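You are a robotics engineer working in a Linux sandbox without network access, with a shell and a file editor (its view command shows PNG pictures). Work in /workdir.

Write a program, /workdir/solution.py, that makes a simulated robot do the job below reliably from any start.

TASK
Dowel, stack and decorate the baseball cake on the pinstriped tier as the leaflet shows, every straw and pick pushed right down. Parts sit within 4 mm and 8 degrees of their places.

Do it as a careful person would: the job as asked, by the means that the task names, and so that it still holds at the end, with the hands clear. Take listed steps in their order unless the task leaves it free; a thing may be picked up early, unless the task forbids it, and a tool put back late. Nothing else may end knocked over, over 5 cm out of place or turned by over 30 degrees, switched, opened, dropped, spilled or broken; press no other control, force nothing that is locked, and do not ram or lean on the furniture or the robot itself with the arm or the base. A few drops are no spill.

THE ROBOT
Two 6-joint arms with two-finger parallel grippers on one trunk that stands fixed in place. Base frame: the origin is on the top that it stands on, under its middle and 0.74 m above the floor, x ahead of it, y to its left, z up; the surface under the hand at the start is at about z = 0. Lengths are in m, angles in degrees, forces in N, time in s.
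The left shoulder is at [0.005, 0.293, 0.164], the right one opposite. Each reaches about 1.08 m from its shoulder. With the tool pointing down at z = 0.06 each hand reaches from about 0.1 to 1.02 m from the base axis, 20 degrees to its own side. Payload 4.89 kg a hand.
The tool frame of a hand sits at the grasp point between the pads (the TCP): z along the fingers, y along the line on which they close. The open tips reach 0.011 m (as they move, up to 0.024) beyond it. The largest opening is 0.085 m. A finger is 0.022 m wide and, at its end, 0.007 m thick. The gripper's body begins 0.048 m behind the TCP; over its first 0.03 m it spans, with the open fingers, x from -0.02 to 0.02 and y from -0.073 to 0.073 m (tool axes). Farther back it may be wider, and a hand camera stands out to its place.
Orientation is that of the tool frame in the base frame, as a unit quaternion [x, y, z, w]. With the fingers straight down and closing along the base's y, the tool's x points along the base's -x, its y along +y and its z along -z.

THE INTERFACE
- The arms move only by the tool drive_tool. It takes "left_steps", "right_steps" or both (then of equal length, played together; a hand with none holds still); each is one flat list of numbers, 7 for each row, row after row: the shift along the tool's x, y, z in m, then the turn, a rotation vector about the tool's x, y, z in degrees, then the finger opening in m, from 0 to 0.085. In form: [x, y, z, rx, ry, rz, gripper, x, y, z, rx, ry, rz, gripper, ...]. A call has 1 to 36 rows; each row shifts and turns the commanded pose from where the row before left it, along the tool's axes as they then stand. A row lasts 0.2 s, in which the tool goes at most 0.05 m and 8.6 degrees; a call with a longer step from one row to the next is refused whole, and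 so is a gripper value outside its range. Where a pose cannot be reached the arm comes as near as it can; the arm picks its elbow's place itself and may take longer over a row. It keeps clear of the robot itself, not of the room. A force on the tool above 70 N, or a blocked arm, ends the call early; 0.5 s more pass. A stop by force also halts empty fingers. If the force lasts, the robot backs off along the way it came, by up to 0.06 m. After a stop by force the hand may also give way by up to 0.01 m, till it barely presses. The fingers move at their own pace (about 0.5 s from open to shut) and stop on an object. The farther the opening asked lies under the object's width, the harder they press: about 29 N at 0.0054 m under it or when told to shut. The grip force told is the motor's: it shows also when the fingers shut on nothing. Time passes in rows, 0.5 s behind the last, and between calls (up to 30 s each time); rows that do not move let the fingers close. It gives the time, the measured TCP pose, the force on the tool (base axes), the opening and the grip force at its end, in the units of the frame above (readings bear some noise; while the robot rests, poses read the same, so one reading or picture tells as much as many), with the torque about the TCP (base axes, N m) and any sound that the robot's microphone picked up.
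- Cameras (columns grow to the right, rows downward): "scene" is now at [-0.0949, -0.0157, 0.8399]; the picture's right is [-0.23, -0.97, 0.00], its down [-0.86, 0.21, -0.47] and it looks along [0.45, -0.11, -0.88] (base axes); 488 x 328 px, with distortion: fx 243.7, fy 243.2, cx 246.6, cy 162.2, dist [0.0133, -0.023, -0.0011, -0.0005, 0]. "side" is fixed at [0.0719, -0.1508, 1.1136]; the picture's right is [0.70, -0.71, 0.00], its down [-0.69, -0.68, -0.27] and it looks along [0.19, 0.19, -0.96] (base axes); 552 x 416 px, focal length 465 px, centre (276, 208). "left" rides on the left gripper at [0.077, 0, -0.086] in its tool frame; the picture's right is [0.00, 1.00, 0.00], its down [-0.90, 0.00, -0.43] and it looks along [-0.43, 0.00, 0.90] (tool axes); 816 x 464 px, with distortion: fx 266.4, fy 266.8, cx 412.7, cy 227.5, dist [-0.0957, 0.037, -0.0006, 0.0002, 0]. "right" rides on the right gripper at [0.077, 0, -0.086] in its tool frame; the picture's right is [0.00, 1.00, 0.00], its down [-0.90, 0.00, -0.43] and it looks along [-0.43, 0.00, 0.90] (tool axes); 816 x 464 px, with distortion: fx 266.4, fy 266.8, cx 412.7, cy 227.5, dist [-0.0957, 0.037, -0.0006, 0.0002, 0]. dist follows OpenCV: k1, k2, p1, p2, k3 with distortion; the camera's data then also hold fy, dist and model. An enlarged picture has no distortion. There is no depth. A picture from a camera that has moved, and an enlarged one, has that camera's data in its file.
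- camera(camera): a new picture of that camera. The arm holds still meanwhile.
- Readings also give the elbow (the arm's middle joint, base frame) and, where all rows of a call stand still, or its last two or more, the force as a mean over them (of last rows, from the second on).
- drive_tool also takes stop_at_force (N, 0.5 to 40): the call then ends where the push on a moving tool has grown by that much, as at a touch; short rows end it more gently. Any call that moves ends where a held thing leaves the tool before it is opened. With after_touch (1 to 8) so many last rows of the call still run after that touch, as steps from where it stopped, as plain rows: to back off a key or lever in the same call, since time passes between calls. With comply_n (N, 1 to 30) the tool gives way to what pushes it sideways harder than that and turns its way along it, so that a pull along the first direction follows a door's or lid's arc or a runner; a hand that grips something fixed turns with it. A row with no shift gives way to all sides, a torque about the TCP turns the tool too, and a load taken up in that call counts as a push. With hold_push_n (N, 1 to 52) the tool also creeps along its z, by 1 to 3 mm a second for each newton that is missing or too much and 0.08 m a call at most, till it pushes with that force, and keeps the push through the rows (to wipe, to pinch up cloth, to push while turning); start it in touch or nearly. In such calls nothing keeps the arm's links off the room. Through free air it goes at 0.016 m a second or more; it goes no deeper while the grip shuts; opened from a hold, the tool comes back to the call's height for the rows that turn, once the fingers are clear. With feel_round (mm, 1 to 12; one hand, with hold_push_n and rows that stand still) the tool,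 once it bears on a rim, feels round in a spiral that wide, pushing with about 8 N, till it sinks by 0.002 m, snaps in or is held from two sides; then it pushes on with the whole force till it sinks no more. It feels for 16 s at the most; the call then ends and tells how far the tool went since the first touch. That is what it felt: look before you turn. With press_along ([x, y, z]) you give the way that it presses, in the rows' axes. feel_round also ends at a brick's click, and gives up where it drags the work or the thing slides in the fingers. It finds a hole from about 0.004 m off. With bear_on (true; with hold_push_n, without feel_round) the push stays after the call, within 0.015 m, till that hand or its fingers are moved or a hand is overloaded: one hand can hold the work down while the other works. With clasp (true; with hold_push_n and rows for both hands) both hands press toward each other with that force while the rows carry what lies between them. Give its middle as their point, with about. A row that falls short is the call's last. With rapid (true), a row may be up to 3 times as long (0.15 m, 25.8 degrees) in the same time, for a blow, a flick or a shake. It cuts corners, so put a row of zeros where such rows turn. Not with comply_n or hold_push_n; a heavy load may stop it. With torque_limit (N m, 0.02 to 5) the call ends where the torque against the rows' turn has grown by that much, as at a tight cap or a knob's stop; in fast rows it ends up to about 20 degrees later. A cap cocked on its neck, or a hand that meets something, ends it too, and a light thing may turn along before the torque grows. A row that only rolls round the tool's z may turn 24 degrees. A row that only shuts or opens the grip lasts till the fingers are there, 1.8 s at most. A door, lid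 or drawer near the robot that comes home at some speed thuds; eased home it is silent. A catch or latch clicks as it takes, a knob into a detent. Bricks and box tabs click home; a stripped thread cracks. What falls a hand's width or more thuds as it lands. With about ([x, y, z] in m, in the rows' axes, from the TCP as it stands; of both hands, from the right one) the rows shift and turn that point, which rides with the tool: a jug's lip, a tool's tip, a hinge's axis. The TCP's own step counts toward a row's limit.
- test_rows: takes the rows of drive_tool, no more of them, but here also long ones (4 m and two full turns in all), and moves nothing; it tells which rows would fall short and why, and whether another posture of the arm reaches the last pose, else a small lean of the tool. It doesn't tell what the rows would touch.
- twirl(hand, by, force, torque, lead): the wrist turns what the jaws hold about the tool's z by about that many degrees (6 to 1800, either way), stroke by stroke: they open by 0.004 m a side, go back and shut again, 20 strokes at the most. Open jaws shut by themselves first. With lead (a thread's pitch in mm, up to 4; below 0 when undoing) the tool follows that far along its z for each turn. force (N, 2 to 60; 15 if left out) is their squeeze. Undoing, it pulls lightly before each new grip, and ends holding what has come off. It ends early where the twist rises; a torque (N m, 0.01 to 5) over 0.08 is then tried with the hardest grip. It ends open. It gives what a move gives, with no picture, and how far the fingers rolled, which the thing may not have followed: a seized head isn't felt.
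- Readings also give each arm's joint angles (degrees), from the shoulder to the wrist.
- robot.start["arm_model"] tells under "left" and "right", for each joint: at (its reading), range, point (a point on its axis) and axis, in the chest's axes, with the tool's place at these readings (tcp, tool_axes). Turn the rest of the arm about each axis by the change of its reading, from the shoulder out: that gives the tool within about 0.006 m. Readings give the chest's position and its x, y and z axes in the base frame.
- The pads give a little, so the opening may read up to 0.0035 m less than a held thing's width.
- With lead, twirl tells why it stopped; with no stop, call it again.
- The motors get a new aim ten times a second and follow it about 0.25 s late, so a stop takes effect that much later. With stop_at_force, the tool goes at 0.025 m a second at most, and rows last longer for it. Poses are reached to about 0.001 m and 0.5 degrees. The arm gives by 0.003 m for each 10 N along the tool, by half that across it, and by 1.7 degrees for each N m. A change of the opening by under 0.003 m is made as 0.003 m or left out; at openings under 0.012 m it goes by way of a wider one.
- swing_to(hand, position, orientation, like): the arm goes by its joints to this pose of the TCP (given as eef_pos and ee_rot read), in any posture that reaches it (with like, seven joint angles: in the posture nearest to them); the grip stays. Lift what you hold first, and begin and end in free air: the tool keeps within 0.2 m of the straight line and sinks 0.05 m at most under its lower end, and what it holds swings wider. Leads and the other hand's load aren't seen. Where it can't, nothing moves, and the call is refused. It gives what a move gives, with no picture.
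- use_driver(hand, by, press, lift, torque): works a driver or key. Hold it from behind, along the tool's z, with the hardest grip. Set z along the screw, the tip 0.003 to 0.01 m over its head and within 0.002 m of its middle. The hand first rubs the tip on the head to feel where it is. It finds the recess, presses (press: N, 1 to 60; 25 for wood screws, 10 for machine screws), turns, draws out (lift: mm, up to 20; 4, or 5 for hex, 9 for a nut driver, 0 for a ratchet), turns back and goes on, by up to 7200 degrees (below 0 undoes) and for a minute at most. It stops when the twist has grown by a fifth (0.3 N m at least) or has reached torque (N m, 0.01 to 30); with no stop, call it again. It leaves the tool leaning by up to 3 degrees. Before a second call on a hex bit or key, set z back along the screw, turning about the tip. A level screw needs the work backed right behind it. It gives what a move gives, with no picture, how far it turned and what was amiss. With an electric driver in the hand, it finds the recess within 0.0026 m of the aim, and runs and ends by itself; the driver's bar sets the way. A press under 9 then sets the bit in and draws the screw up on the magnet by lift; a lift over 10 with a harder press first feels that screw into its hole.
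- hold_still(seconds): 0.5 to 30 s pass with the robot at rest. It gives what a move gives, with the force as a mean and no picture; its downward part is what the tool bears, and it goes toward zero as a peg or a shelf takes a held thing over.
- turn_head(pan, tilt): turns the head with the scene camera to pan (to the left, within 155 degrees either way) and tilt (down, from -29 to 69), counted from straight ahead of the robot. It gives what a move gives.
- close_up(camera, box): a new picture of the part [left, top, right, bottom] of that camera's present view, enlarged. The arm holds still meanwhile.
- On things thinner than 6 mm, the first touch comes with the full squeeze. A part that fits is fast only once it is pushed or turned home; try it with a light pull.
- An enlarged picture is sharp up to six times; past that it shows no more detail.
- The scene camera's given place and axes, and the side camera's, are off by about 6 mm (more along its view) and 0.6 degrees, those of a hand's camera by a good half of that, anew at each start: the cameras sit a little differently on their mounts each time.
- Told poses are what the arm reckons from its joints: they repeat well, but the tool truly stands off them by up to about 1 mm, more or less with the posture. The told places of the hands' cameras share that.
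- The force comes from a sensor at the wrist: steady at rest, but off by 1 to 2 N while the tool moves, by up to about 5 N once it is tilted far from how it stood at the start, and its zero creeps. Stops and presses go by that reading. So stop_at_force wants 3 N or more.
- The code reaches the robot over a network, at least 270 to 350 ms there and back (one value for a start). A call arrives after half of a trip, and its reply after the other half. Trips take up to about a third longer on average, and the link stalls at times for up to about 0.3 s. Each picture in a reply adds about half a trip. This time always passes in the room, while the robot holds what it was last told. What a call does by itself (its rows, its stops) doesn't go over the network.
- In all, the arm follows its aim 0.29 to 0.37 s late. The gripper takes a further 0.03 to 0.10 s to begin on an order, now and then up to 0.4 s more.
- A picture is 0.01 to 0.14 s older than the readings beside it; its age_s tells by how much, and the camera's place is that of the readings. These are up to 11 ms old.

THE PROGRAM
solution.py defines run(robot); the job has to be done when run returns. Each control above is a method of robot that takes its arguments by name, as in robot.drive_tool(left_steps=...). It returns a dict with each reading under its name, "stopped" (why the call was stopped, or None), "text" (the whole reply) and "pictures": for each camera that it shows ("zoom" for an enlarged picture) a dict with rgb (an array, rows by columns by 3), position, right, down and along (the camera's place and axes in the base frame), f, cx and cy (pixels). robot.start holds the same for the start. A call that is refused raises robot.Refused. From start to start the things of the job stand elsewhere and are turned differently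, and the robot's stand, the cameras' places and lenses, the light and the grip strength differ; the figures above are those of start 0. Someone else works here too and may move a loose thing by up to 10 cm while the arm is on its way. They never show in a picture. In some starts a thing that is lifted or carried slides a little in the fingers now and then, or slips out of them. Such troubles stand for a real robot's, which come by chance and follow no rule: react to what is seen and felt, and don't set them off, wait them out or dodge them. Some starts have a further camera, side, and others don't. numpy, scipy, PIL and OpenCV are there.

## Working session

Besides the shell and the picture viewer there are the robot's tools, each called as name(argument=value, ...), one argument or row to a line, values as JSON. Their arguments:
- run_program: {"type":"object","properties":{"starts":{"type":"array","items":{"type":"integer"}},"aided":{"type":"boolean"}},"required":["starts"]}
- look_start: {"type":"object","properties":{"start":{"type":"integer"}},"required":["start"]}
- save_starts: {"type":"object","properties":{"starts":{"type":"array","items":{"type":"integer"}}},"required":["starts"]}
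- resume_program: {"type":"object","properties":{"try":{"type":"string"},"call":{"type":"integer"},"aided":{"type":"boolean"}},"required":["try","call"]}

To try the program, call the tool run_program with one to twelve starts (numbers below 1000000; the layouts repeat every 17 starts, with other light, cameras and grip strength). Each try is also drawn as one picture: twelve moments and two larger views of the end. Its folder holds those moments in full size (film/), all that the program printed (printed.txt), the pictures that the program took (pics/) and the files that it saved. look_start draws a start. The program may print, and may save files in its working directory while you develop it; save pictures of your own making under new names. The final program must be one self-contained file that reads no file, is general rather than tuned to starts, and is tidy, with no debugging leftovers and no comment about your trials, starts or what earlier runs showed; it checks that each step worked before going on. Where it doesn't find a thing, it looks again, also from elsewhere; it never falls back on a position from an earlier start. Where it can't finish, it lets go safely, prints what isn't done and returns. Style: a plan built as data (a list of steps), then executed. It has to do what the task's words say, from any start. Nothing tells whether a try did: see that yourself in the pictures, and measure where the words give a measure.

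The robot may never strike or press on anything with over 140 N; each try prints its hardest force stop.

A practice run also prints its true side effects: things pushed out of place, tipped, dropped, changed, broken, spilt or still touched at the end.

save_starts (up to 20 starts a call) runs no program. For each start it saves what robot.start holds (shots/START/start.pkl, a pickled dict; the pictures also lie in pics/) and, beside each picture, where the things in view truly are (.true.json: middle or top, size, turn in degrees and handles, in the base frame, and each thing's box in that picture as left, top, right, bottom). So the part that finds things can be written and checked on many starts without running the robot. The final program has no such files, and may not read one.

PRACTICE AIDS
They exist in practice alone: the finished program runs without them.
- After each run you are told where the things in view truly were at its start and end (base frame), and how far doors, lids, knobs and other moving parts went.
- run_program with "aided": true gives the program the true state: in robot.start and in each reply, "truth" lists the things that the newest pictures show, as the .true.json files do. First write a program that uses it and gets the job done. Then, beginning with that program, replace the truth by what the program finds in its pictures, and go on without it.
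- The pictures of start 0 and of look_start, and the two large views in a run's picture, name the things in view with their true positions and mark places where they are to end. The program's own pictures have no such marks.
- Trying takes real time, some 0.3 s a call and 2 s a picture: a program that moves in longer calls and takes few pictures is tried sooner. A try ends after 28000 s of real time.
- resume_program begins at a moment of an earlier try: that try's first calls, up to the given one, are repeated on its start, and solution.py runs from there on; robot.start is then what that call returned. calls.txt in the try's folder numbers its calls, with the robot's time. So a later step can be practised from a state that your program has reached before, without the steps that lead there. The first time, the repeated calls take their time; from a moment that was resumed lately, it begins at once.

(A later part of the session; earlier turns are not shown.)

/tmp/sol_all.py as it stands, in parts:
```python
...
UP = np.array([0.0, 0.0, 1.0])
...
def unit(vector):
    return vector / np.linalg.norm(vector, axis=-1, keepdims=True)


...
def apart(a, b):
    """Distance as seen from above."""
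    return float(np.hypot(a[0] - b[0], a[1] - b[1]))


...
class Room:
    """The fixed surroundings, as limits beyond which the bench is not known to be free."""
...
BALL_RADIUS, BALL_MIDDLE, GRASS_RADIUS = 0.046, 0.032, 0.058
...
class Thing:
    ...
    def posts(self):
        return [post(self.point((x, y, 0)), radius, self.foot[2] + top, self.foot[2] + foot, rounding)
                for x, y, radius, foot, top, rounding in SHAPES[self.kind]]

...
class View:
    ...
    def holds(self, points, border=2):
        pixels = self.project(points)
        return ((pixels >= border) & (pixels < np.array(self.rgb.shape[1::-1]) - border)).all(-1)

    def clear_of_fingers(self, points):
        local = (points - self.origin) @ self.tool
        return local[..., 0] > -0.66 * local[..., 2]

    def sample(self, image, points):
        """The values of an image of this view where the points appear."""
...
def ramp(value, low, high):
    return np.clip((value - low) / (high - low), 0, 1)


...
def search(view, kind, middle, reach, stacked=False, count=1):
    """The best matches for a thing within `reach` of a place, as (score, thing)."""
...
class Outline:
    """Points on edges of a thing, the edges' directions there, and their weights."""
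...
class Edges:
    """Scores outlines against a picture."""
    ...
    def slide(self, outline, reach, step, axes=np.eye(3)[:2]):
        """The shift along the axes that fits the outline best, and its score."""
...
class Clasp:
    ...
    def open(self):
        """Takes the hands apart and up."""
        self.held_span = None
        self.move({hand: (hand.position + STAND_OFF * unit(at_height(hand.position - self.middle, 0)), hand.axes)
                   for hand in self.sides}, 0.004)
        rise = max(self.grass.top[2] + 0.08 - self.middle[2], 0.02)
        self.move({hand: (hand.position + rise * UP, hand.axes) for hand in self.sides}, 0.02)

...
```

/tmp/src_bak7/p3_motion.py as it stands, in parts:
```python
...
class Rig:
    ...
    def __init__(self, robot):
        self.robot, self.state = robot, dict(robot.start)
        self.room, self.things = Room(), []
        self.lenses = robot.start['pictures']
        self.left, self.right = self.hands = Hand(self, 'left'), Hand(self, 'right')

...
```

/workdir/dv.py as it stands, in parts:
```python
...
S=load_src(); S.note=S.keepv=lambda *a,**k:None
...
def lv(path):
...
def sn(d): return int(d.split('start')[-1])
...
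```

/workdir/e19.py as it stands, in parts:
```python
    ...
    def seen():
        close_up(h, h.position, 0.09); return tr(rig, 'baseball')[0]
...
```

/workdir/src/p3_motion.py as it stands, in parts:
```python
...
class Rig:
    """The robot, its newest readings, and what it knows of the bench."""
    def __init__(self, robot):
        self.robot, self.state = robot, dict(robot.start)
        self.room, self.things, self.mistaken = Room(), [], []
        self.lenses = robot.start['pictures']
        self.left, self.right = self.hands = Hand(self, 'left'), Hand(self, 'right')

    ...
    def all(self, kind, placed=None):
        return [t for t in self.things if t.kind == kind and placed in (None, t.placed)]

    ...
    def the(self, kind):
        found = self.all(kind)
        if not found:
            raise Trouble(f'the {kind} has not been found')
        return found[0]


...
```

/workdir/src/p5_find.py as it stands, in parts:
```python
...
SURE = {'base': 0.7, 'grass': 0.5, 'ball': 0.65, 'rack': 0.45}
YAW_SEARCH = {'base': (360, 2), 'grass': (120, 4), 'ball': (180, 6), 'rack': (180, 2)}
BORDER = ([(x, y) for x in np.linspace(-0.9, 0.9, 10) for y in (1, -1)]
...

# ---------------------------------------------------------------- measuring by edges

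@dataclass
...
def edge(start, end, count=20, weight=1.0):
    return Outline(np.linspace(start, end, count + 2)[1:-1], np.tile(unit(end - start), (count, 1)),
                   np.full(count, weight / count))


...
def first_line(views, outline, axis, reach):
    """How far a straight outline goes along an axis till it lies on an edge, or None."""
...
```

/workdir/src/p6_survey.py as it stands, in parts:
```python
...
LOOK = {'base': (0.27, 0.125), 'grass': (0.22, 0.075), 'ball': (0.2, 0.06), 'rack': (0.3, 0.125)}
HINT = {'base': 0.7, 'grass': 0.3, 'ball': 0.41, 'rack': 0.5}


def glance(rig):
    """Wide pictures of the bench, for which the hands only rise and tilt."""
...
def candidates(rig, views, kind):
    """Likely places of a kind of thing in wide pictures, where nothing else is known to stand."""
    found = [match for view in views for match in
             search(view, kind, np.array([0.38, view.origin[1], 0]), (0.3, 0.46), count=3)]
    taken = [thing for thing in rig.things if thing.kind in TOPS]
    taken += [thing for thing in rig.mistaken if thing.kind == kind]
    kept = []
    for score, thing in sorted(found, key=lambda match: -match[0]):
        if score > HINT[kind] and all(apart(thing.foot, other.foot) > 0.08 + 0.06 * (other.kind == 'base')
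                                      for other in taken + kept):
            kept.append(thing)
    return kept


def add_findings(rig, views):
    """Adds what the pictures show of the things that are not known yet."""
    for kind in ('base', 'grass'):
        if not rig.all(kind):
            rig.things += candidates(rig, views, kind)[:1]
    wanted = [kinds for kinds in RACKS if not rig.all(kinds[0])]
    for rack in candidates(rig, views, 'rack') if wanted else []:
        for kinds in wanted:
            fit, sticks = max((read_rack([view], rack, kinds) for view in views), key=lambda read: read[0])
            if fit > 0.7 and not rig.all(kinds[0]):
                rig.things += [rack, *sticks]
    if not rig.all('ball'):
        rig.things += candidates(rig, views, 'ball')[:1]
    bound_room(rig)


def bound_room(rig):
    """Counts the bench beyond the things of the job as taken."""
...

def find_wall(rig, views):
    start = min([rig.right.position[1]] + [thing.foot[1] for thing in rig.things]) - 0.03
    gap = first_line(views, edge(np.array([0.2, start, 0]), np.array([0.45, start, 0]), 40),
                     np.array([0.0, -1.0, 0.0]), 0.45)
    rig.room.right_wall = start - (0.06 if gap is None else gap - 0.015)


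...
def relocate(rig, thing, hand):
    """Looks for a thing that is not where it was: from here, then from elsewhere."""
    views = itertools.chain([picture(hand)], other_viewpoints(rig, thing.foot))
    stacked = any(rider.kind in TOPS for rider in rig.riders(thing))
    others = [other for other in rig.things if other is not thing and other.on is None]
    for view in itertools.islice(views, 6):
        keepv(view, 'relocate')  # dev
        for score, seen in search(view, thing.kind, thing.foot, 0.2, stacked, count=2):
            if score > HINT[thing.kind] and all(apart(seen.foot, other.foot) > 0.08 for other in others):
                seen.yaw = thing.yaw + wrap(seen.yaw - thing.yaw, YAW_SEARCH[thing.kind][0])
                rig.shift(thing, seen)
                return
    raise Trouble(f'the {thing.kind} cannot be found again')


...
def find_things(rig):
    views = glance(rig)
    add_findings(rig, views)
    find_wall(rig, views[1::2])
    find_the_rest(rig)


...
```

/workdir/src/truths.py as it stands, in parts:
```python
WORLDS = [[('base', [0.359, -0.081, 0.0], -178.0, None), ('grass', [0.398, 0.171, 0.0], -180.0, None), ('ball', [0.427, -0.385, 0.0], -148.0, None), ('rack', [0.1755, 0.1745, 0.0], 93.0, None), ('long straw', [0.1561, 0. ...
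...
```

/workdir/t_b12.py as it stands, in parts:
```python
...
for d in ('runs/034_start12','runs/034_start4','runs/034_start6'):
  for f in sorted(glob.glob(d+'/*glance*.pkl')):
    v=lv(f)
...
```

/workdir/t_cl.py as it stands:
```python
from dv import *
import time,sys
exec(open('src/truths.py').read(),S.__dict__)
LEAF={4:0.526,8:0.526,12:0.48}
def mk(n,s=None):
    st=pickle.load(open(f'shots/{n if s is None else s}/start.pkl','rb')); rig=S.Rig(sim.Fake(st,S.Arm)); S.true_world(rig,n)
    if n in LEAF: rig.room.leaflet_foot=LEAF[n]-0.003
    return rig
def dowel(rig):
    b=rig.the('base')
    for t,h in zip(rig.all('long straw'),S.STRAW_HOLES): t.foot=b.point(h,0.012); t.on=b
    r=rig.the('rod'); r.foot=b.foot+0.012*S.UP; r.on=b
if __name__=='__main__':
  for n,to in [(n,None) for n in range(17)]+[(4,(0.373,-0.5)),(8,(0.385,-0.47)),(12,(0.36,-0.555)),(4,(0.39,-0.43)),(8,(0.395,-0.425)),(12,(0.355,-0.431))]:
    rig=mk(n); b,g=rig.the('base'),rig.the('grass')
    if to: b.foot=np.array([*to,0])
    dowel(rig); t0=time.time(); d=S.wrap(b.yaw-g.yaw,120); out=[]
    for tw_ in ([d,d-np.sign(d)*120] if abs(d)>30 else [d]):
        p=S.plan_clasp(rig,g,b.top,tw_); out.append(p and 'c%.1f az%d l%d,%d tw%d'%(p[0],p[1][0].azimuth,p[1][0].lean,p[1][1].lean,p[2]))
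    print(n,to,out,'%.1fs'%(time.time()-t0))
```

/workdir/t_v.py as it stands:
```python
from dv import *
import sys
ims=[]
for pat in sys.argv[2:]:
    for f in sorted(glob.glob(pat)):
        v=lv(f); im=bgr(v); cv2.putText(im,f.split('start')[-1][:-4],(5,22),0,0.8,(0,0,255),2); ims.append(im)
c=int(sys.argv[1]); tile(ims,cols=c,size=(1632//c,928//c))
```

```bash
cd /workdir && ls runs/036_start12/*.pkl | sed 's/.*\///' | tr '\n' ' '; python3 t_v.py 3 'runs/036_start12/00[12]*' 'runs/036_start12/*elsewhere*' ; awk '$2>310 && $2<345' runs/036_start4/calls.txt | cut -c1-330
```

```text
001_glance_left.pkl 002_glance_right.pkl 003_elsewhere.pkl 004_elsewhere.pkl 005_cal_left.pkl 006_cal_left.pkl 007_cal_left.pkl 008_cal_right.pkl 009_cal_right.pkl 010_cal_right.pkl 011_examine_rack.pkl 012_examine_base.pkl 013_examine_grass.pkl 014_examine_rack.pkl 015_examine_ball.pkl 016_relocate.pkl 017_elsewhere.pkl 018_elsewhere.pkl 019_elsewhere.pkl 020_elsewhere.pkl 021_elsewhere.pkl 022_elsewhere.pkl 023_elsewhere.pkl 024_elsewhere.pkl 025_elsewhere.pkl 026_elsewhere.pkl 027_examine_rack.pkl 028_examine_base.pkl 029_examine_grass.pkl 030_examine_rack.pkl 031_examine_ball.pkl 032_relocate.pkl 033_elsewhere.pkl 034_elsewhere.pkl 035_examine_rack.pkl 036_examine_base.pkl 037_examine_grass.pkl 038_examine_rack.pkl 039_examine_ball.pkl 040_relocate.pkl 041_relocate.pkl 042_relocate.pkl 043_relocate.pkl 044_relocate.pkl 045_relocate.pkl 046_examine_ball.pkl 047_relocate.pkl 048_relocate.pkl 049_relocate.pkl 050_relocate.pkl 051_relocate.pkl 052_relocate.pkl 053_examine_ball.pkl 054_relocate.pkl 055_relocate.pkl 056_relocate.pkl 057_relocate.pkl 058_relocate.pkl 059_relocate.pkl 107 315.9 s drive_tool
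108 321.1 s drive_tool
109 329.1 s drive_tool
110 336.2 s drive_tool
111 338.1 s drive_tool
112 341.0 s drive_tool
```

View /workdir/v/a.png

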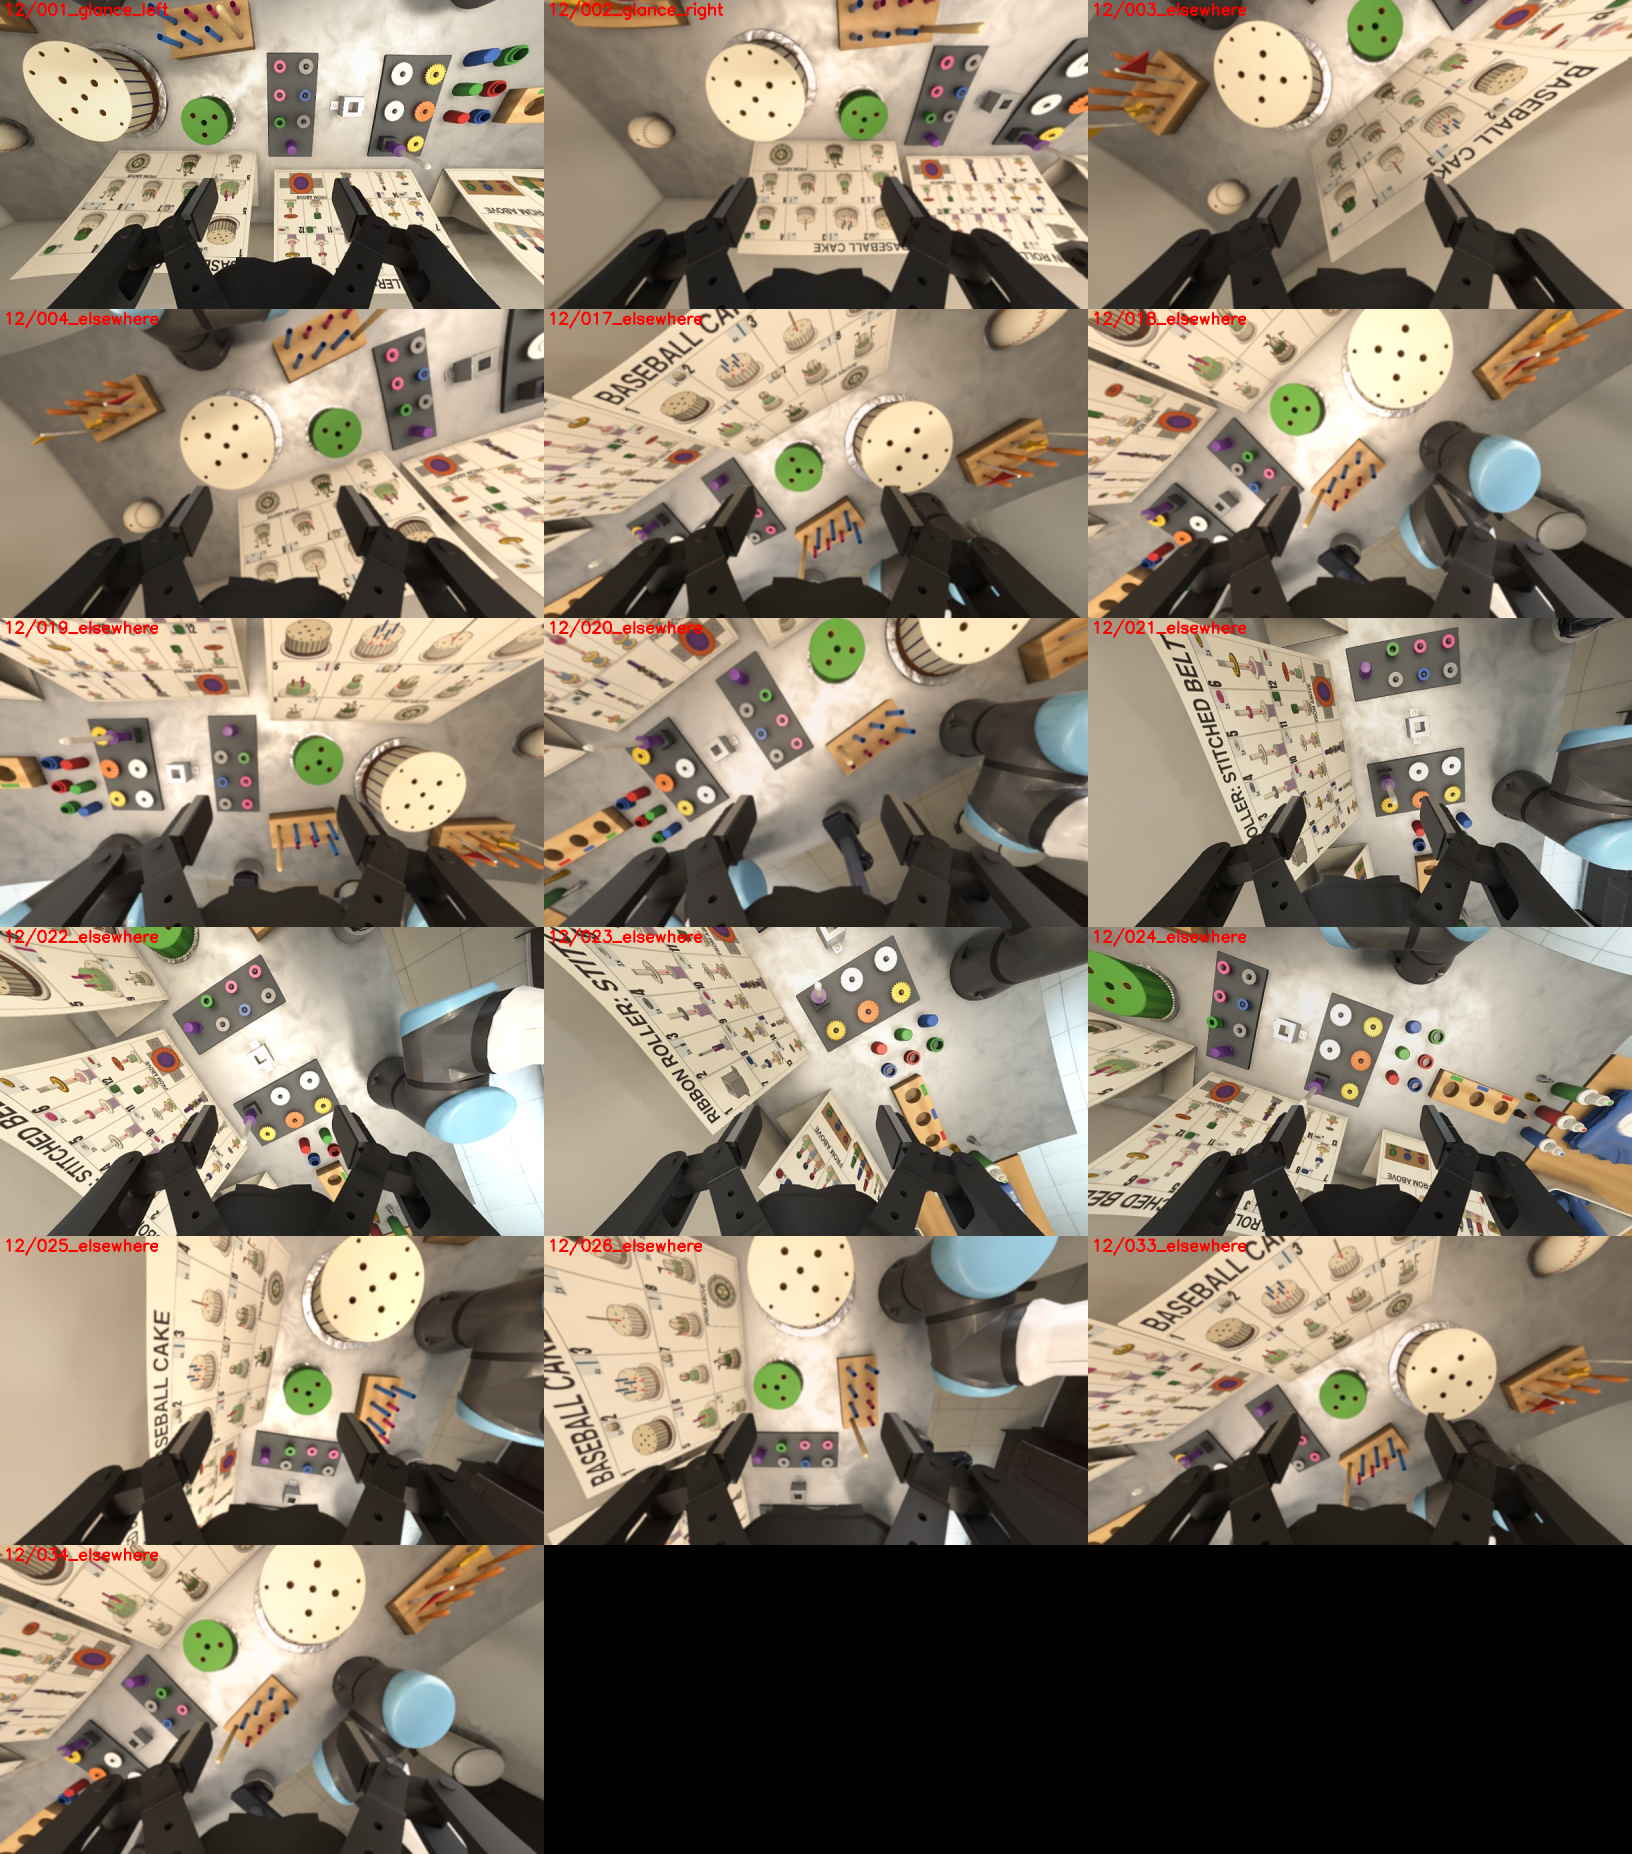

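```bash
cd /workdir && ls runs/*/*.pkl | grep -E "glance|elsewhere|first_|wide" | sed 's/runs\///; s/\/[0-9_]*/ /; s/.pkl//' | awk '{print substr($1,1,3), $2}' | sort | uniq -c; cat t_b.py | head -30; tail -3 runs/036_start4/printed.txt; ls runs/036_start4/film | head -20
```

```text
     12 018 first_left
     12 018 first_right
     12 018 first_scene
     12 020 first_left
     12 020 first_right
      3 021 glance_left
      3 021 glance_right
      1 026 glance_left
      1 026 glance_right
      3 034 glance_left
      3 034 glance_right
     14 036 elsewhere
      3 036 glance_left
      3 036 glance_right
from t_cl import *
for n in range(17):
    rig=mk(n); dowel(rig); g=rig.the('grass'); b=rig.the('base'); g.foot=b.top
    pick,place,yaws,turns,tilts=S.ball_job(rig); h=rig.right; out=[]
    for v in (pick,place):
        ax=np.array([S.fingers_down(y) for y in yaws]); q=v.postures(h.arm,ax); gap=h.space(v.ignore,False).gaps(q.reshape(-1,6),0.085).reshape(36,3,-1).min(1)
        out.append((np.isfinite(v.costs(h,ax,False)).sum(),(gap.max(0)*1000).round().astype(int)[:4], round(h.space(v.ignore,False).shoulder_gap(h.joints[0],q[:1,0,0])[0]*1000)))
    print(n,out,[(s.hand.name,round(s.cost,1)) for s in S.ranked_stances(rig.hands,*S.ball_job(rig))])
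grass tier: the fingers do not get down beside the board
grass tier: the fingers do not get down beside the board
not done: grass tier, short straw 1, short straw 2, short straw 3, ball, candle 1, candle 2, candle 3, candle 4, candle 5, red pennant, yellow pennant, star
00_0s.png
01_42s.png
02_66s.png
03_96s.png
04_127s.png
05_165s.png
06_198s.png
07_248s.png
08_388s.png
09_531s.png
10_637s.png
11_845s.png
```

```bash
cd /workdir && cat > t_sil.py <<'F'
from t_cl import *
def roundness(view, foot):
    """best edge score of the ball's silhouette near this place"""
    middle=foot+S.BALL_MIDDLE*S.UP; ray=S.unit(middle-view.origin); u=S.unit(np.cross(ray,[0,1,0.1])); v=np.cross(ray,u)
    a=np.radians(np.arange(0,360,10))[:,None]; spokes=np.cos(a)*u+np.sin(a)*v
    o=S.Outline(middle+S.BALL_RADIUS*spokes,np.cross(ray,spokes),np.ones(36)/36)
    return S.Edges(view,middle,0.0015).slide(o,0.016,0.002)
views=[]
for f in sorted(glob.glob('runs/*/*.pkl')):
    if any(k in f for k in('glance','elsewhere','first_left','first_right')): views.append((f[5:-4],int(f.split('start')[1].split('/')[0])%17,lv(f)))
out=[]
for name,n,v in views:
    true=np.array(S.WORLDS[n][2][1]); vis=v.holds(true+0.04*S.UP,25) and v.clear_of_fingers(true+0.04*S.UP)
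    c=S.search(v,'ball',np.array([0.38,v.origin[1],0]),(0.3,0.56),count=6); r=[(s,roundness(v,t.foot)[1],S.apart(t.foot,true)<0.03) for s,t in c]
    out.append((name,vis,r)); T=[x for x in r if x[2]]; F=[x for x in r if not x[2]]
    print(name,int(vis),'T',[(round(a,2),round(b,2)) for a,b,_ in T],'F',[(round(a,2),round(b,2)) for a,b,_ in sorted(F,key=lambda x:-x[0]-x[1])[:2]])
pickle.dump(out,open('/tmp/sil.pkl','wb'))
F
python3 t_sil.py 2>&1 | sed 's/_start/ /' | cut -c1-110
```

```text
018 17/first_left 1 T [(0.46, 0.42)] F [(0.4, 0.16), (0.37, 0.19)]
018 17/first_right 1 T [(0.54, 0.29)] F [(0.33, 0.19), (0.33, 0.14)]
018 18/first_left 0 T [(0.7, 0.38)] F [(0.4, 0.17), (0.35, 0.19)]
018 18/first_right 0 T [(0.44, 0.27)] F [(0.35, 0.23), (0.36, 0.13)]
018 19/first_left 1 T [(0.44, 0.43)] F [(0.4, 0.2), (0.38, 0.17)]
018 19/first_right 1 T [(0.49, 0.41)] F [(0.33, 0.21), (0.32, 0.16)]
018 20/first_left 1 T [(0.52, 0.43)] F [(0.42, 0.17), (0.38, 0.2)]
018 20/first_right 1 T [(0.48, 0.31)] F [(0.32, 0.25), (0.32, 0.14)]
018 21/first_left 1 T [] F [(0.33, 0.33), (0.45, 0.19)]
018 21/first_right 1 T [(0.55, 0.25)] F [(0.3, 0.3), (0.33, 0.21)]
018 22/first_left 1 T [(0.69, 0.39)] F [(0.33, 0.25), (0.32, 0.17)]
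018 22/first_right 1 T [(0.53, 0.32)] F [(0.31, 0.31), (0.3, 0.17)]
018 23/first_left 1 T [(0.5, 0.36)] F [(0.41, 0.12), (0.36, 0.16)]
018 23/first_right 1 T [(0.49, 0.29)] F [(0.38, 0.1), (0.3, 0.14)]
018 24/first_left 0 T [(0.57, 0.47)] F [(0.4, 0.19), (0.39, 0.17)]
018 24/first_right 0 T [(0.5, 0.43)] F [(0.29, 0.34), (0.29, 0.26)]
018 25/first_left 1 T [] F [(0.34, 0.33), (0.43, 0.23)]
018 25/first_right 1 T [(0.54, 0.41)] F [(0.32, 0.27), (0.35, 0.22)]
018 27/first_left 1 T [(0.49, 0.43)] F [(0.35, 0.25), (0.31, 0.13)]
018 27/first_right 1 T [(0.6, 0.44)] F [(0.34, 0.37), (0.3, 0.16)]
018 29/first_left 0 T [] F [(0.33, 0.3), (0.36, 0.22)]
018 29/first_right 1 T [(0.37, 0.45)] F [(0.4, 0.16), (0.37, 0.17)]
018 30/first_left 0 T [(0.64, 0.41)] F [(0.34, 0.27), (0.35, 0.17)]
018 30/first_right 0 T [(0.48, 0.31)] F [(0.38, 0.28), (0.33, 0.3)]
020 19/first_left 1 T [(0.41, 0.42)] F [(0.39, 0.2), (0.39, 0.17)]
020 19/first_right 1 T [(0.53, 0.4)] F [(0.32, 0.34), (0.32, 0.16)]
020 20/first_left 1 T [(0.52, 0.44)] F [(0.41, 0.17), (0.38, 0.2)]
020 20/first_right 1 T [(0.5, 0.34)] F [(0.34, 0.24), (0.32, 0.16)]
020 21/first_left 1 T [] F [(0.33, 0.33), (0.45, 0.19)]
020 21/first_right 1 T [(0.55, 0.25)] F [(0.3, 0.3), (0.33, 0.21)]
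020 22/first_left 1 T [(0.68, 0.39)] F [(0.33, 0.25), (0.32, 0.17)]
020 22/first_right 1 T [(0.54, 0.34)] F [(0.3, 0.31), (0.32, 0.14)]
020 24/first_left 0 T [(0.6, 0.46)] F [(0.38, 0.2), (0.4, 0.17)]
020 24/first_right 0 T [(0.48, 0.45)] F [(0.3, 0.35), (0.28, 0.2)]
020 25/first_left 1 T [] F [(0.34, 0.34), (0.43, 0.23)]
020 25/first_right 1 T [(0.58, 0.41)] F [(0.32, 0.28), (0.36, 0.19)]
020 26/first_left 0 T [(0.45, 0.35)] F [(0.39, 0.22), (0.38, 0.16)]
020 26/first_right 0 T [] F [(0.32, 0.19), (0.33, 0.11)]
020 27/first_left 1 T [(0.51, 0.42)] F [(0.34, 0.25), (0.31, 0.14)]
020 27/first_right 1 T [(0.58, 0.41)] F [(0.34, 0.37), (0.3, 0.19)]
020 28/first_left 1 T [(0.5, 0.39)] F [(0.32, 0.27), (0.31, 0.16)]
020 28/first_right 1 T [(0.44, 0.36)] F [(0.35, 0.32), (0.31, 0.33)]
020 31/first_left 0 T [(0.63, 0.42)] F [(0.43, 0.18), (0.39, 0.2)]
020 31/first_right 0 T [(0.51, 0.29)] F [(0.32, 0.25), (0.31, 0.15)]
020 32/first_left 0 T [(0.49, 0.4)] F [(0.4, 0.18), (0.4, 0.16)]
020 32/first_right 0 T [(0.49, 0.33)] F [(0.34, 0.33), (0.28, 0.19)]
020 33/first_left 0 T [(0.4, 0.45)] F [(0.39, 0.16), (0.39, 0.15)]
020 33/first_right 0 T [(0.53, 0.37)] F [(0.35, 0.19), (0.32, 0.12)]
021 34/001_glance_left 1 T [(0.55, 0.42)] F [(0.44, 0.18), (0.35, 0.2)]
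021 34/002_glance_right 1 T [(0.48, 0.3)] F [(0.35, 0.15), (0.33, 0.13)]
021 35/001_glance_left 0 T [(0.58, 0.39)] F [(0.43, 0.16), (0.4, 0.15)]
021 35/002_glance_right 0 T [(0.39, 0.34)] F [(0.33, 0.34), (0.26, 0.22)]
021 39/001_glance_left 1 T [(0.59, 0.36)] F [(0.42, 0.14), (0.39, 0.15)]
021 39/002_glance_right 1 T [(0.57, 0.31)] F [(0.33, 0.19), (0.3, 0.18)]
026 0/001_glance_left 1 T [(0.31, 0.41)] F [(0.36, 0.21), (0.39, 0.16)]
026 0/002_glance_right 1 T [(0.48, 0.28)] F [(0.31, 0.3), (0.33, 0.11)]
034 12/001_glance_left 0 T [] F [(0.37, 0.33), (0.34, 0.29)]
034 12/002_glance_right 1 T [] F [(0.4, 0.11), (0.3, 0.19)]
034 4/001_glance_left 1 T [] F [(0.37, 0.27), (0.32, 0.29)]
034 4/002_glance_right 1 T [(0.55, 0.31)] F [(0.39, 0.25), (0.36, 0.24)]
034 6/001_glance_left 1 T [(0.52, 0.42)] F [(0.35, 0.24), (0.42, 0.17)]
034 6/002_glance_right 1 T [(0.47, 0.26)] F [(0.4, 0.38), (0.33, 0.35)]
036 12/001_glance_left 0 T [] F [(0.36, 0.34), (0.45, 0.17)]
036 12/002_glance_right 1 T [] F [(0.42, 0.11), (0.31, 0.19)]
036 12/003_elsewhere 0 T [(0.3, 0.43)] F [(0.37, 0.13), (0.34, 0.13)]
036 12/004_elsewhere 0 T [] F [(0.32, 0.27), (0.42, 0.17)]
036 12/017_elsewhere 0 T [] F [(0.39, 0.15), (0.38, 0.13)]
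036 12/018_elsewhere 0 T [] F [(0.35, 0.27), (0.43, 0.19)]
036 12/019_elsewhere 0 T [] F [(0.32, 0.3), (0.36, 0.17)]
036 12/020_elsewhere 0 T [] F [(0.34, 0.33), (0.31, 0.31)]
036 12/021_elsewhere 0 T [] F [(0.32, 0.19), (0.23, 0.25)]
036 12/022_elsewhere 0 T [] F [(0.47, 0.17), (0.38, 0.16)]
036 12/023_elsewhere 0 T [] F [(0.32, 0.2), (0.26, 0.23)]
036 12/024_elsewhere 0 T [] F [(0.35, 0.33), (0.3, 0.26)]
036 12/025_elsewhere 0 T [] F [(0.38, 0.13), (0.42, 0.08)]
036 12/026_elsewhere 0 T [] F [(0.42, 0.21), (0.37, 0.1)]
036 12/033_elsewhere 0 T [] F [(0.39, 0.15), (0.38, 0.13)]
036 12/034_elsewhere 0 T [] F [(0.34, 0.28), (0.43, 0.19)]
036 4/001_glance_left 1 T [] F [(0.32, 0.3), (0.44, 0.17)]
036 4/002_glance_right 1 T [(0.57, 0.32)] F [(0.39, 0.25), (0.37, 0.22)]
036 6/001_glance_left 1 T [(0.48, 0.42)] F [(0.37, 0.25), (0.41, 0.16)]
036 6/002_glance_right 1 T [(0.43, 0.26)] F [(0.38, 0.35), (0.29, 0.18)]
```

```bash
cd /workdir && cat > t_sil2.py <<'F'
from t_cl import *
from sol import *
def spot_balls(view, middle, reach, count=2):
    xs, ys = (np.arange(-r, r + 0.002, 0.004) for r in np.broadcast_to(reach, 2))
    feet = middle + np.stack(np.meshgrid(xs, ys, [0.0], indexing='ij'), -1).reshape(-1, 3)
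    feet = feet[view.holds(feet + BALL_MIDDLE * UP)]
    middles = (feet + BALL_MIDDLE * UP)[:, None]
    rays = unit(middles - view.origin)
    across = unit(np.cross(rays, view.tool[:, 0]))
    angles = np.radians(np.arange(0, 360, 15))[:, None]
    spokes = BALL_RADIUS * (np.cos(angles) * across + np.sin(angles) * np.cross(rays, across))
    light, warm, green = np.moveaxis(view.tones, -1, 0)
    pale = ramp(np.hypot(warm - 0.2, green), 0.4, 0.25)
    shade = np.float32(light + KW * warm)
    step = ramp(view.sample(shade, middles + A * spokes) - view.sample(shade, middles + B * spokes), LO, HI)
    inside = np.mean([view.sample(np.float32(pale), middles + share * spokes) for share in (0.3, 0.55, 0.8)], axis=0)
    scores = (step * inside * view.holds(middles + B * spokes)).mean(1)
    found = []
    for _ in range(count):
        best = scores.argmax()
        found.append((float(scores[best]), Thing('ball', feet[best])))
        scores[np.linalg.norm(feet - feet[best], axis=1) < 0.07] = 0
    return found
views=[]
for f in sorted(glob.glob('runs/0[23]*/*.pkl')+glob.glob('runs/018_start2[39]/*.pkl')+glob.glob('runs/018_start30/*.pkl')):
    if any(k in f for k in('glance','elsewhere','first_left','first_right')): views.append((f[5:-4],int(f.split('start')[1].split('/')[0])%17,lv(f)))
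for KW,A,B,LO,HI in [(1,0.85,1.15,0.02,0.2),(2,0.85,1.15,0.02,0.2),(1,0.88,1.1,0.02,0.15),(0,0.85,1.15,0.02,0.2)]:
  T=[];F=[];t0=time.time()
  for name,n,v in views:
    true=np.array(S.WORLDS[n][2][1]); vis=v.holds(true+0.04*S.UP,25)
    r=[(s,S.apart(t.foot,true)<0.02,t.foot[:2].round(2)) for s,t in spot_balls(v,np.array([0.38,-0.3,0]),(0.3,0.7),3)]
    if vis: T.append((round(max([x[0] for x in r if x[1]],default=0),2),name))
    F.append((round(max(x[0] for x in r if not x[1]),2),name,[x[2] for x in r if not x[1]][0]))
  print(KW,A,B,LO,HI,'%.1fs'%((time.time()-t0)/len(views)),'\n T',[a for a,_ in sorted(T)],sorted(T)[:5],'\n F',sorted(F,key=lambda x:-x[0])[:4])
F
python3 t_sil2.py 2>&1
```

```text
1 0.85 1.15 0.02 0.2 0.9s 
 T [0, 0, 0, 0, 0, 0, 0, 0, 0, 0.6, 0.66, 0.69, 0.7, 0.72, 0.74, 0.85, 0.89, 0.9, 0.92, 0.92, 0.99, 1.0, 1.0, 1.0, 1.0, 1.0, 1.0, 1.0, 1.0, 1.0, 1.0, 1.0, 1.0, 1.0, 1.0, 1.0, 1.0, 1.0, 1.0, 1.0, 1.0, 1.0, 1.0, 1.0, 1.0, 1.0, 1.0, 1.0, 1.0] [(0, '020_start19/first_right'), (0, '020_start20/first_right'), (0, '020_start22/first_left'), (0, '020_start22/first_right'), (0, '020_start26/first_right')] 
 F [(1.0, '020_start22/first_left', array([ 0.4 , -0.32])), (0.79, '020_start25/first_right', array([ 0.64, -0.06])), (0.77, '034_start6/001_glance_left', array([ 0.57, -0.12])), (0.77, '036_start6/001_glance_left', array([ 0.57, -0.12]))]
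2 0.85 1.15 0.02 0.2 0.9s 
 T [0, 0.7, 0.72, 0.78, 0.79, 0.8, 0.86, 0.93, 0.93, 0.93, 0.94, 0.96, 0.97, 0.98, 0.99, 0.99, 1.0, 1.0, 1.0, 1.0, 1.0, 1.0, 1.0, 1.0, 1.0, 1.0, 1.0, 1.0, 1.0, 1.0, 1.0, 1.0, 1.0, 1.0, 1.0, 1.0, 1.0, 1.0, 1.0, 1.0, 1.0, 1.0, 1.0, 1.0, 1.0, 1.0, 1.0, 1.0, 1.0] [(0, '020_start22/first_left'), (0.7, '020_start19/first_right'), (0.72, '020_start28/first_right'), (0.78, '020_start22/first_right'), (0.79, '020_start26/first_right')] 
 F [(1.0, '020_start22/first_left', array([ 0.4 , -0.32])), (0.8, '020_start24/first_right', array([ 0.08, -0.25])), (0.8, '020_start25/first_right', array([ 0.64, -0.05])), (0.79, '034_start6/001_glance_left', array([ 0.57, -0.12]))]
1 0.88 1.1 0.02 0.15 0.8s 
 T [0, 0, 0, 0, 0, 0, 0.61, 0.61, 0.7, 0.7, 0.78, 0.78, 0.83, 0.84, 0.92, 0.92, 0.93, 0.93, 0.96, 0.99, 0.99, 1.0, 1.0, 1.0, 1.0, 1.0, 1.0, 1.0, 1.0, 1.0, 1.0, 1.0, 1.0, 1.0, 1.0, 1.0, 1.0, 1.0, 1.0, 1.0, 1.0, 1.0, 1.0, 1.0, 1.0, 1.0, 1.0, 1.0, 1.0] [(0, '020_start19/first_right'), (0, '020_start20/first_right'), (0, '020_start22/first_right'), (0, '020_start27/first_right'), (0, '020_start28/first_right')] 
 F [(0.74, '020_start24/first_left', array([0.64, 0.3 ])), (0.74, '020_start25/first_right', array([ 0.65, -0.04])), (0.74, '036_start12/026_elsewhere', array([ 0.51, -0.46])), (0.73, '034_start6/001_glance_left', array([ 0.57, -0.12]))]
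0 0.85 1.15 0.02 0.2 0.8s 
 T [0, 0, 0, 0, 0, 0, 0, 0, 0, 0, 0, 0, 0, 0, 0, 0, 0, 0.56, 0.62, 0.63, 0.68, 0.72, 0.9, 0.96, 0.96, 0.97, 0.97, 0.98, 0.99, 0.99, 0.99, 1.0, 1.0, 1.0, 1.0, 1.0, 1.0, 1.0, 1.0, 1.0, 1.0, 1.0, 1.0, 1.0, 1.0, 1.0, 1.0, 1.0, 1.0] [(0, '018_start23/first_right'), (0, '018_start30/first_right'), (0, '020_start19/first_right'), (0, '020_start20/first_right'), (0, '020_start22/first_left')] 
 F [(0.95, '020_start22/first_left', array([ 0.4 , -0.32])), (0.8, '036_start12/024_elsewhere', array([0.57, 0.12])), (0.77, '020_start25/first_right', array([ 0.67, -0.02])), (0.76, '036_start12/025_elsewhere', array([0.65, 0.19]))]
```

```bash
cd /workdir && sed -i 's/for KW,A,B,LO,HI in .*/for KW,A,B,LO,HI in [(100,0.85,1.15,2,10),(100,0.8,1.2,4,14),(4,0.85,1.15,0.1,0.5),(4,0.8,1.2,0.2,0.7),(8,0.85,1.15,0.3,1.0)]:/; s/true)<0.02/true)<0.035/' t_sil2.py && python3 t_sil2.py 2>&1 | sed 's/1.0, //g'
```

```text
100 0.85 1.15 2 10 0.8s 
 T [0.82, 0.83, 0.98, 0.98, 0.98, 0.98, 0.98, 0.98, 0.98, 0.99, 0.99, 0.99, 0.99, 0.99, 0.99, 0.99, 1.0] [(0.82, '020_start20/first_left'), (0.83, '020_start26/first_right'), (0.98, '020_start22/first_left'), (0.98, '020_start24/first_left'), (0.98, '020_start25/first_left')] 
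 F [(0.74, '020_start24/first_right', array([ 0.14, -0.21])), (0.7, '018_start29/first_left', array([ 0.68, -0.17])), (0.67, '036_start12/019_elsewhere', array([ 0.66, -0.16])), (0.67, '036_start6/002_glance_right', array([0.23, 0.18]))]
100 0.8 1.2 4 14 0.8s 
 T [0.7, 0.83, 0.83, 0.86, 0.88, 0.88, 0.89, 0.9, 0.9, 0.9, 0.91, 0.91, 0.92, 0.93, 0.94, 0.94, 0.95, 0.95, 0.95, 0.96, 0.96, 0.97, 0.97, 0.97, 0.97, 0.97, 0.97, 0.97, 0.97, 0.97, 0.98, 0.98, 0.98, 0.99, 0.99, 0.99, 0.99, 0.99, 1.0] [(0.7, '020_start20/first_left'), (0.83, '020_start26/first_right'), (0.83, '026_start0/001_glance_left'), (0.86, '020_start25/first_left'), (0.88, '020_start24/first_left')] 
 F [(0.7, '018_start29/first_left', array([ 0.67, -0.18])), (0.7, '020_start24/first_right', array([ 0.14, -0.21])), (0.7, '020_start33/first_right', array([0.2 , 0.14])), (0.66, '020_start26/first_right', array([0.22, 0.06]))]
4 0.85 1.15 0.1 0.5 0.9s 
 T [0.74, 0.83, 0.92, 0.92, 0.92, 0.94, 0.94, 0.94, 0.95, 0.95, 0.96, 0.96, 0.97, 0.98, 0.98, 0.98, 0.99, 1.0] [(0.74, '020_start26/first_right'), (0.83, '020_start20/first_left'), (0.92, '020_start19/first_right'), (0.92, '020_start28/first_right'), (0.92, '020_start31/first_right')] 
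 F [(0.7, '020_start33/first_right', array([0.2 , 0.14])), (0.69, '020_start24/first_right', array([ 0.14, -0.2 ])), (0.68, '036_start6/002_glance_right', array([0.22, 0.18])), (0.66, '034_start6/002_glance_right', array([0.22, 0.18]))]
4 0.8 1.2 0.2 0.7 0.9s 
 T [0.68, 0.7, 0.7, 0.74, 0.75, 0.76, 0.76, 0.79, 0.82, 0.83, 0.84, 0.85, 0.87, 0.87, 0.89, 0.91, 0.95, 0.95, 0.98, 0.98, 0.98, 0.99, 1.0] [(0.68, '020_start19/first_right'), (0.7, '020_start26/first_right'), (0.7, '020_start28/first_right'), (0.74, '020_start22/first_right'), (0.75, '020_start27/first_right')] 
 F [(0.69, '036_start6/002_glance_right', array([0.22, 0.18])), (0.68, '020_start33/first_right', array([0.2 , 0.14])), (0.67, '020_start26/first_right', array([0.22, 0.06])), (0.67, '034_start6/002_glance_right', array([0.22, 0.18]))]
8 0.85 1.15 0.3 1.0 0.9s 
 T [0.78, 0.82, 0.97, 0.97, 0.98, 0.99, 0.99, 1.0] [(0.78, '020_start26/first_right'), (0.82, '020_start20/first_left'), (0.97, '034_start4/001_glance_left'), (0.97, '036_start4/001_glance_left'), (0.98, '020_start31/first_right')] 
 F [(0.68, '020_start33/first_right', array([0.2 , 0.14])), (0.65, '020_start24/first_right', array([ 0.14, -0.2 ])), (0.62, '020_start21/first_right', array([ 0.28, -0.23])), (0.62, '020_start28/first_right', array([0.16, 0.11]))]
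```

```bash
cd /workdir && python3 - <<'F'
def sub(path, old, new):
    s=open(path).read(); assert s.count(old)==1,(path,old[:50],s.count(old)); open(path,'w').write(s.replace(old,new))
sub('src/p5_find.py','''# ---------------------------------------------------------------- measuring by edges
''','''def search_ball(view, middle, reach, count):
    """The best matches for the ball from afar: a pale disc that is warmer than all around it."""
    xs, ys = (np.arange(-span, span + 0.002, 0.004) for span in np.broadcast_to(reach, 2))
    feet = middle + np.stack(np.meshgrid(xs, ys, [0.0]), -1).reshape(-1, 3)
    middles = (feet + BALL_MIDDLE * UP)[:, None]
    rays = unit(middles - view.origin)
    across, angles = unit(np.cross(rays, view.tool[:, 0])), np.radians(np.arange(0, 360, 15))[:, None]
    spokes = BALL_RADIUS * (np.cos(angles) * across + np.sin(angles) * np.cross(rays, across))
    _, warm, green = np.moveaxis(view.tones, -1, 0)
    pale = np.float32(ramp(np.hypot(warm - 0.2, green), 0.4, 0.25))
    inner, outer = (view.sample(np.float32(warm), middles + share * spokes) for share in (0.85, 1.15))
    inside = np.mean([view.sample(pale, middles + share * spokes) for share in (0.3, 0.55, 0.8)], axis=0)
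    scores = (ramp(inner - outer, 0.02, 0.1) * inside * view.holds(middles + 1.15 * spokes)).mean(1)
    found = []
    for _ in range(count):
        best = scores.argmax()
        near = np.linalg.norm(feet - feet[best], axis=1) < 0.07
        found.append((float(scores[best]), Thing('ball', feet[near & (scores > scores[best] - 0.02)].mean(0))))
        scores[near] = 0
    return found


def hints(view, kind, middle, reach, count, stacked=False):
    """Likely places of a thing in a wide picture, as (score, thing)."""
    found = (search_ball(view, middle, reach, count) if kind == 'ball'
             else search(view, kind, middle, reach, stacked, count))
    return [(score, thing) for score, thing in found if score > HINT[kind]]


# ---------------------------------------------------------------- measuring by edges
''')
sub('src/p5_find.py',"YAW_SEARCH =","HINT = {'base': 0.7, 'grass': 0.3, 'ball': 0.8, 'rack': 0.5}\nYAW_SEARCH =")
p='src/p6_survey.py'
sub(p,"HINT = {'base': 0.7, 'grass': 0.3, 'ball': 0.41, 'rack': 0.5}\n","")
sub(p,"search(view, kind, np.array([0.38, view.origin[1], 0]), (0.3, 0.46), count=3)]","hints(view, kind, np.array([0.38, view.origin[1], 0]), (0.3, 0.56), 3)]")
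sub(p,'''    for score, thing in sorted(found, key=lambda match: -match[0]):
        if score > HINT[kind] and all(apart(thing.foot, other.foot) > 0.08 + 0.06 * (other.kind == 'base')
                                      for other in taken + kept):
''','''    for _, thing in sorted(found, key=lambda match: -match[0]):
        if all(apart(thing.foot, other.foot) > 0.08 + 0.06 * (other.kind == 'base') for other in taken + kept):
''')
sub(p,'''        for score, seen in search(view, thing.kind, thing.foot, 0.2, stacked, count=2):
            if score > HINT[thing.kind] and all(apart(seen.foot, other.foot) > 0.08 for other in others):
''','''        for _, seen in hints(view, thing.kind, thing.foot, 0.2, 2, stacked):
            if all(apart(seen.foot, other.foot) > 0.08 for other in others):
''')
F
cat > t_wall.py <<'F'
from t_cl import *
S.note=lambda *a:print(a[-1],end=' ')
for d in sorted(glob.glob('runs/018_*')+glob.glob('runs/020_start2[68]')+glob.glob('runs/020_start3[123]')+glob.glob('runs/036_*')):
    n=sn(d)%17; rig=mk(n); vs=[lv(f) for f in sorted(glob.glob(d+'/first_[lr]*.pkl')+glob.glob(d+'/*glance*.pkl'))]
    b=rig.the('base').foot; ymin=min(y-r for t in rig.things for x,y,r,*_ in t.posts())
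    print('\n',n,'ymin-b %.3f'%(ymin-b[1]),'expect %.3f'%(ymin-(b[1]-0.49)),end=' ')
    S.first_line(vs,S.edge(np.array([0.2,ymin,0]),np.array([0.45,ymin,0]),40),np.array([0,-1.,0]),0.45)
    c=S.candidates(S.Rig(rig.robot),vs,'ball'); print('ball',[((t.foot-rig.the('ball').foot)[:2]*1000).round().tolist() for t in c],end='')
F
python3 t_wall.py | sed 's/np.float[36][24]//g'
```

```text
 0 ymin-b -0.357 expect 0.133 [((0.146), (0.16)), ((0.158), (0.18)), ((0.166), (0.28)), ((0.172), (0.25))] ball [[-4.0, 8.0]]
 1 ymin-b -0.393 expect 0.097 [((0.126), (0.15)), ((0.132), (0.15)), ((0.146), (0.23))] ball [[-0.0, -2.0]]
 2 ymin-b -0.392 expect 0.098 [((0.126), (0.2)), ((0.134), (0.26)), ((0.138), (0.26))] ball [[-1.0, -2.0]]
 3 ymin-b -0.388 expect 0.102 [((0.126), (0.21))] ball [[-0.0, 0.0]]
 4 ymin-b -0.420 expect 0.070 [((0.096), (0.17)), ((0.108), (0.25))] ball [[0.0, -1.0]]
 5 ymin-b -0.398 expect 0.092 [((0.136), (0.25)), ((0.156), (0.18))] ball [[0.0, -10.0]]
 6 ymin-b -0.406 expect 0.084 [((0.126), (0.26))] ball [[-1.0, -5.0]]
 7 ymin-b -0.452 expect 0.038 [((0.068), (0.51)), ((0.074), (0.47))] ball [[-2.0, -4.0]]
 8 ymin-b -0.385 expect 0.105 [((0.148), (0.28))] ball [[1.0, -2.0]]
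 10 ymin-b -0.466 expect 0.024 [((0.06), (0.43)), ((0.066), (0.45))] ball [[-7.0, -7.0]]
 12 ymin-b -0.396 expect 0.094 [((0.116), (0.22))] ball [[0.0, 2.0]]
 13 ymin-b -0.392 expect 0.098 [((0.12), (0.26)), ((0.132), (0.28))] ball [[-3.0, 4.0]]
 9 ymin-b -0.426 expect 0.064 [((0.094), (0.39)), ((0.1), (0.45))] ball [[-3.0, 1.0]]
 11 ymin-b -0.442 expect 0.048 [((0.07), (0.29)), ((0.078), (0.33))] ball [[3.0, 6.0]]
 14 ymin-b -0.428 expect 0.062 [((0.08), (0.35)), ((0.086), (0.35))] ball [[1.0, -2.0]]
 15 ymin-b -0.424 expect 0.066 [((0.09), (0.2)), ((0.098), (0.31))] ball [[-3.0, -4.0]]
 16 ymin-b -0.400 expect 0.090 [((0.114), (0.32)), ((0.122), (0.29))] ball [[2.0, -4.0]]
 12 ymin-b -0.396 expect 0.094 [((0.122), (0.15))] ball [[-1.0, -2.0]]
 4 ymin-b -0.420 expect 0.070 [((0.102), (0.23))] ball [[-3.0, 1.0]]
 6 ymin-b -0.406 expect 0.084 [((0.114), (0.31))] ball [[-3.0, 3.0]]
```

```bash
cd /workdir && python3 - <<'F'
def sub(path, old, new):
    s=open(path).read(); assert s.count(old)==1,(path,old[:50],s.count(old)); open(path,'w').write(s.replace(old,new))
p='src/p6_survey.py'
sub(p,'''        rig.things += candidates(rig, views, 'ball')[:1]
    bound_room(rig)
''','''        rig.things += candidates(rig, views, 'ball')[:1]
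    rig.wide_views += views
    bound_room(rig)
    find_wall(rig)
''')
sub(p,'''def find_wall(rig, views):
    start = min([rig.right.position[1]] + [thing.foot[1] for thing in rig.things]) - 0.03
    gap = first_line(views, edge(''','''def find_wall(rig):
    start = min([rig.right.position[1] - 0.03] + [y - r for thing in rig.things for _, y, r, *_ in thing.posts()])
    gap = first_line(rig.wide_views, edge(''')
sub(p,'''    views = glance(rig)
    add_findings(rig, views)
    find_wall(rig, views[1::2])
''','''    add_findings(rig, glance(rig))
''')
sub('src/p3_motion.py',"        self.room, self.things, self.mistaken = Room(), [], []\n","        self.room, self.things = Room(), []\n        self.wide_views, self.mistaken = [], []\n")
F
grep -n "slide\|push" e1[0-9].py e2[01].py | head; python3 - <<'F'
import cv2,numpy as np
ims=[cv2.imread('/workdir/runs/036_start4/film/'+f) for f in ('08_388s.png','09_531s.png','10_637s.png','11_845s.png')]
print(ims[0].shape); cv2.imwrite('/workdir/v/a.png',np.vstack([np.hstack(ims[:2]),np.hstack(ims[2:])]))
F
```

```text
e10.py:14:    snap(rig, "left", "push0", [250, 140, 570, 320])
e10.py:17:        snap(rig, 'left', 'push%d' % (k + 1)); print(brief(tr(rig, 'pinstr')))
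(400, 640, 3)
```

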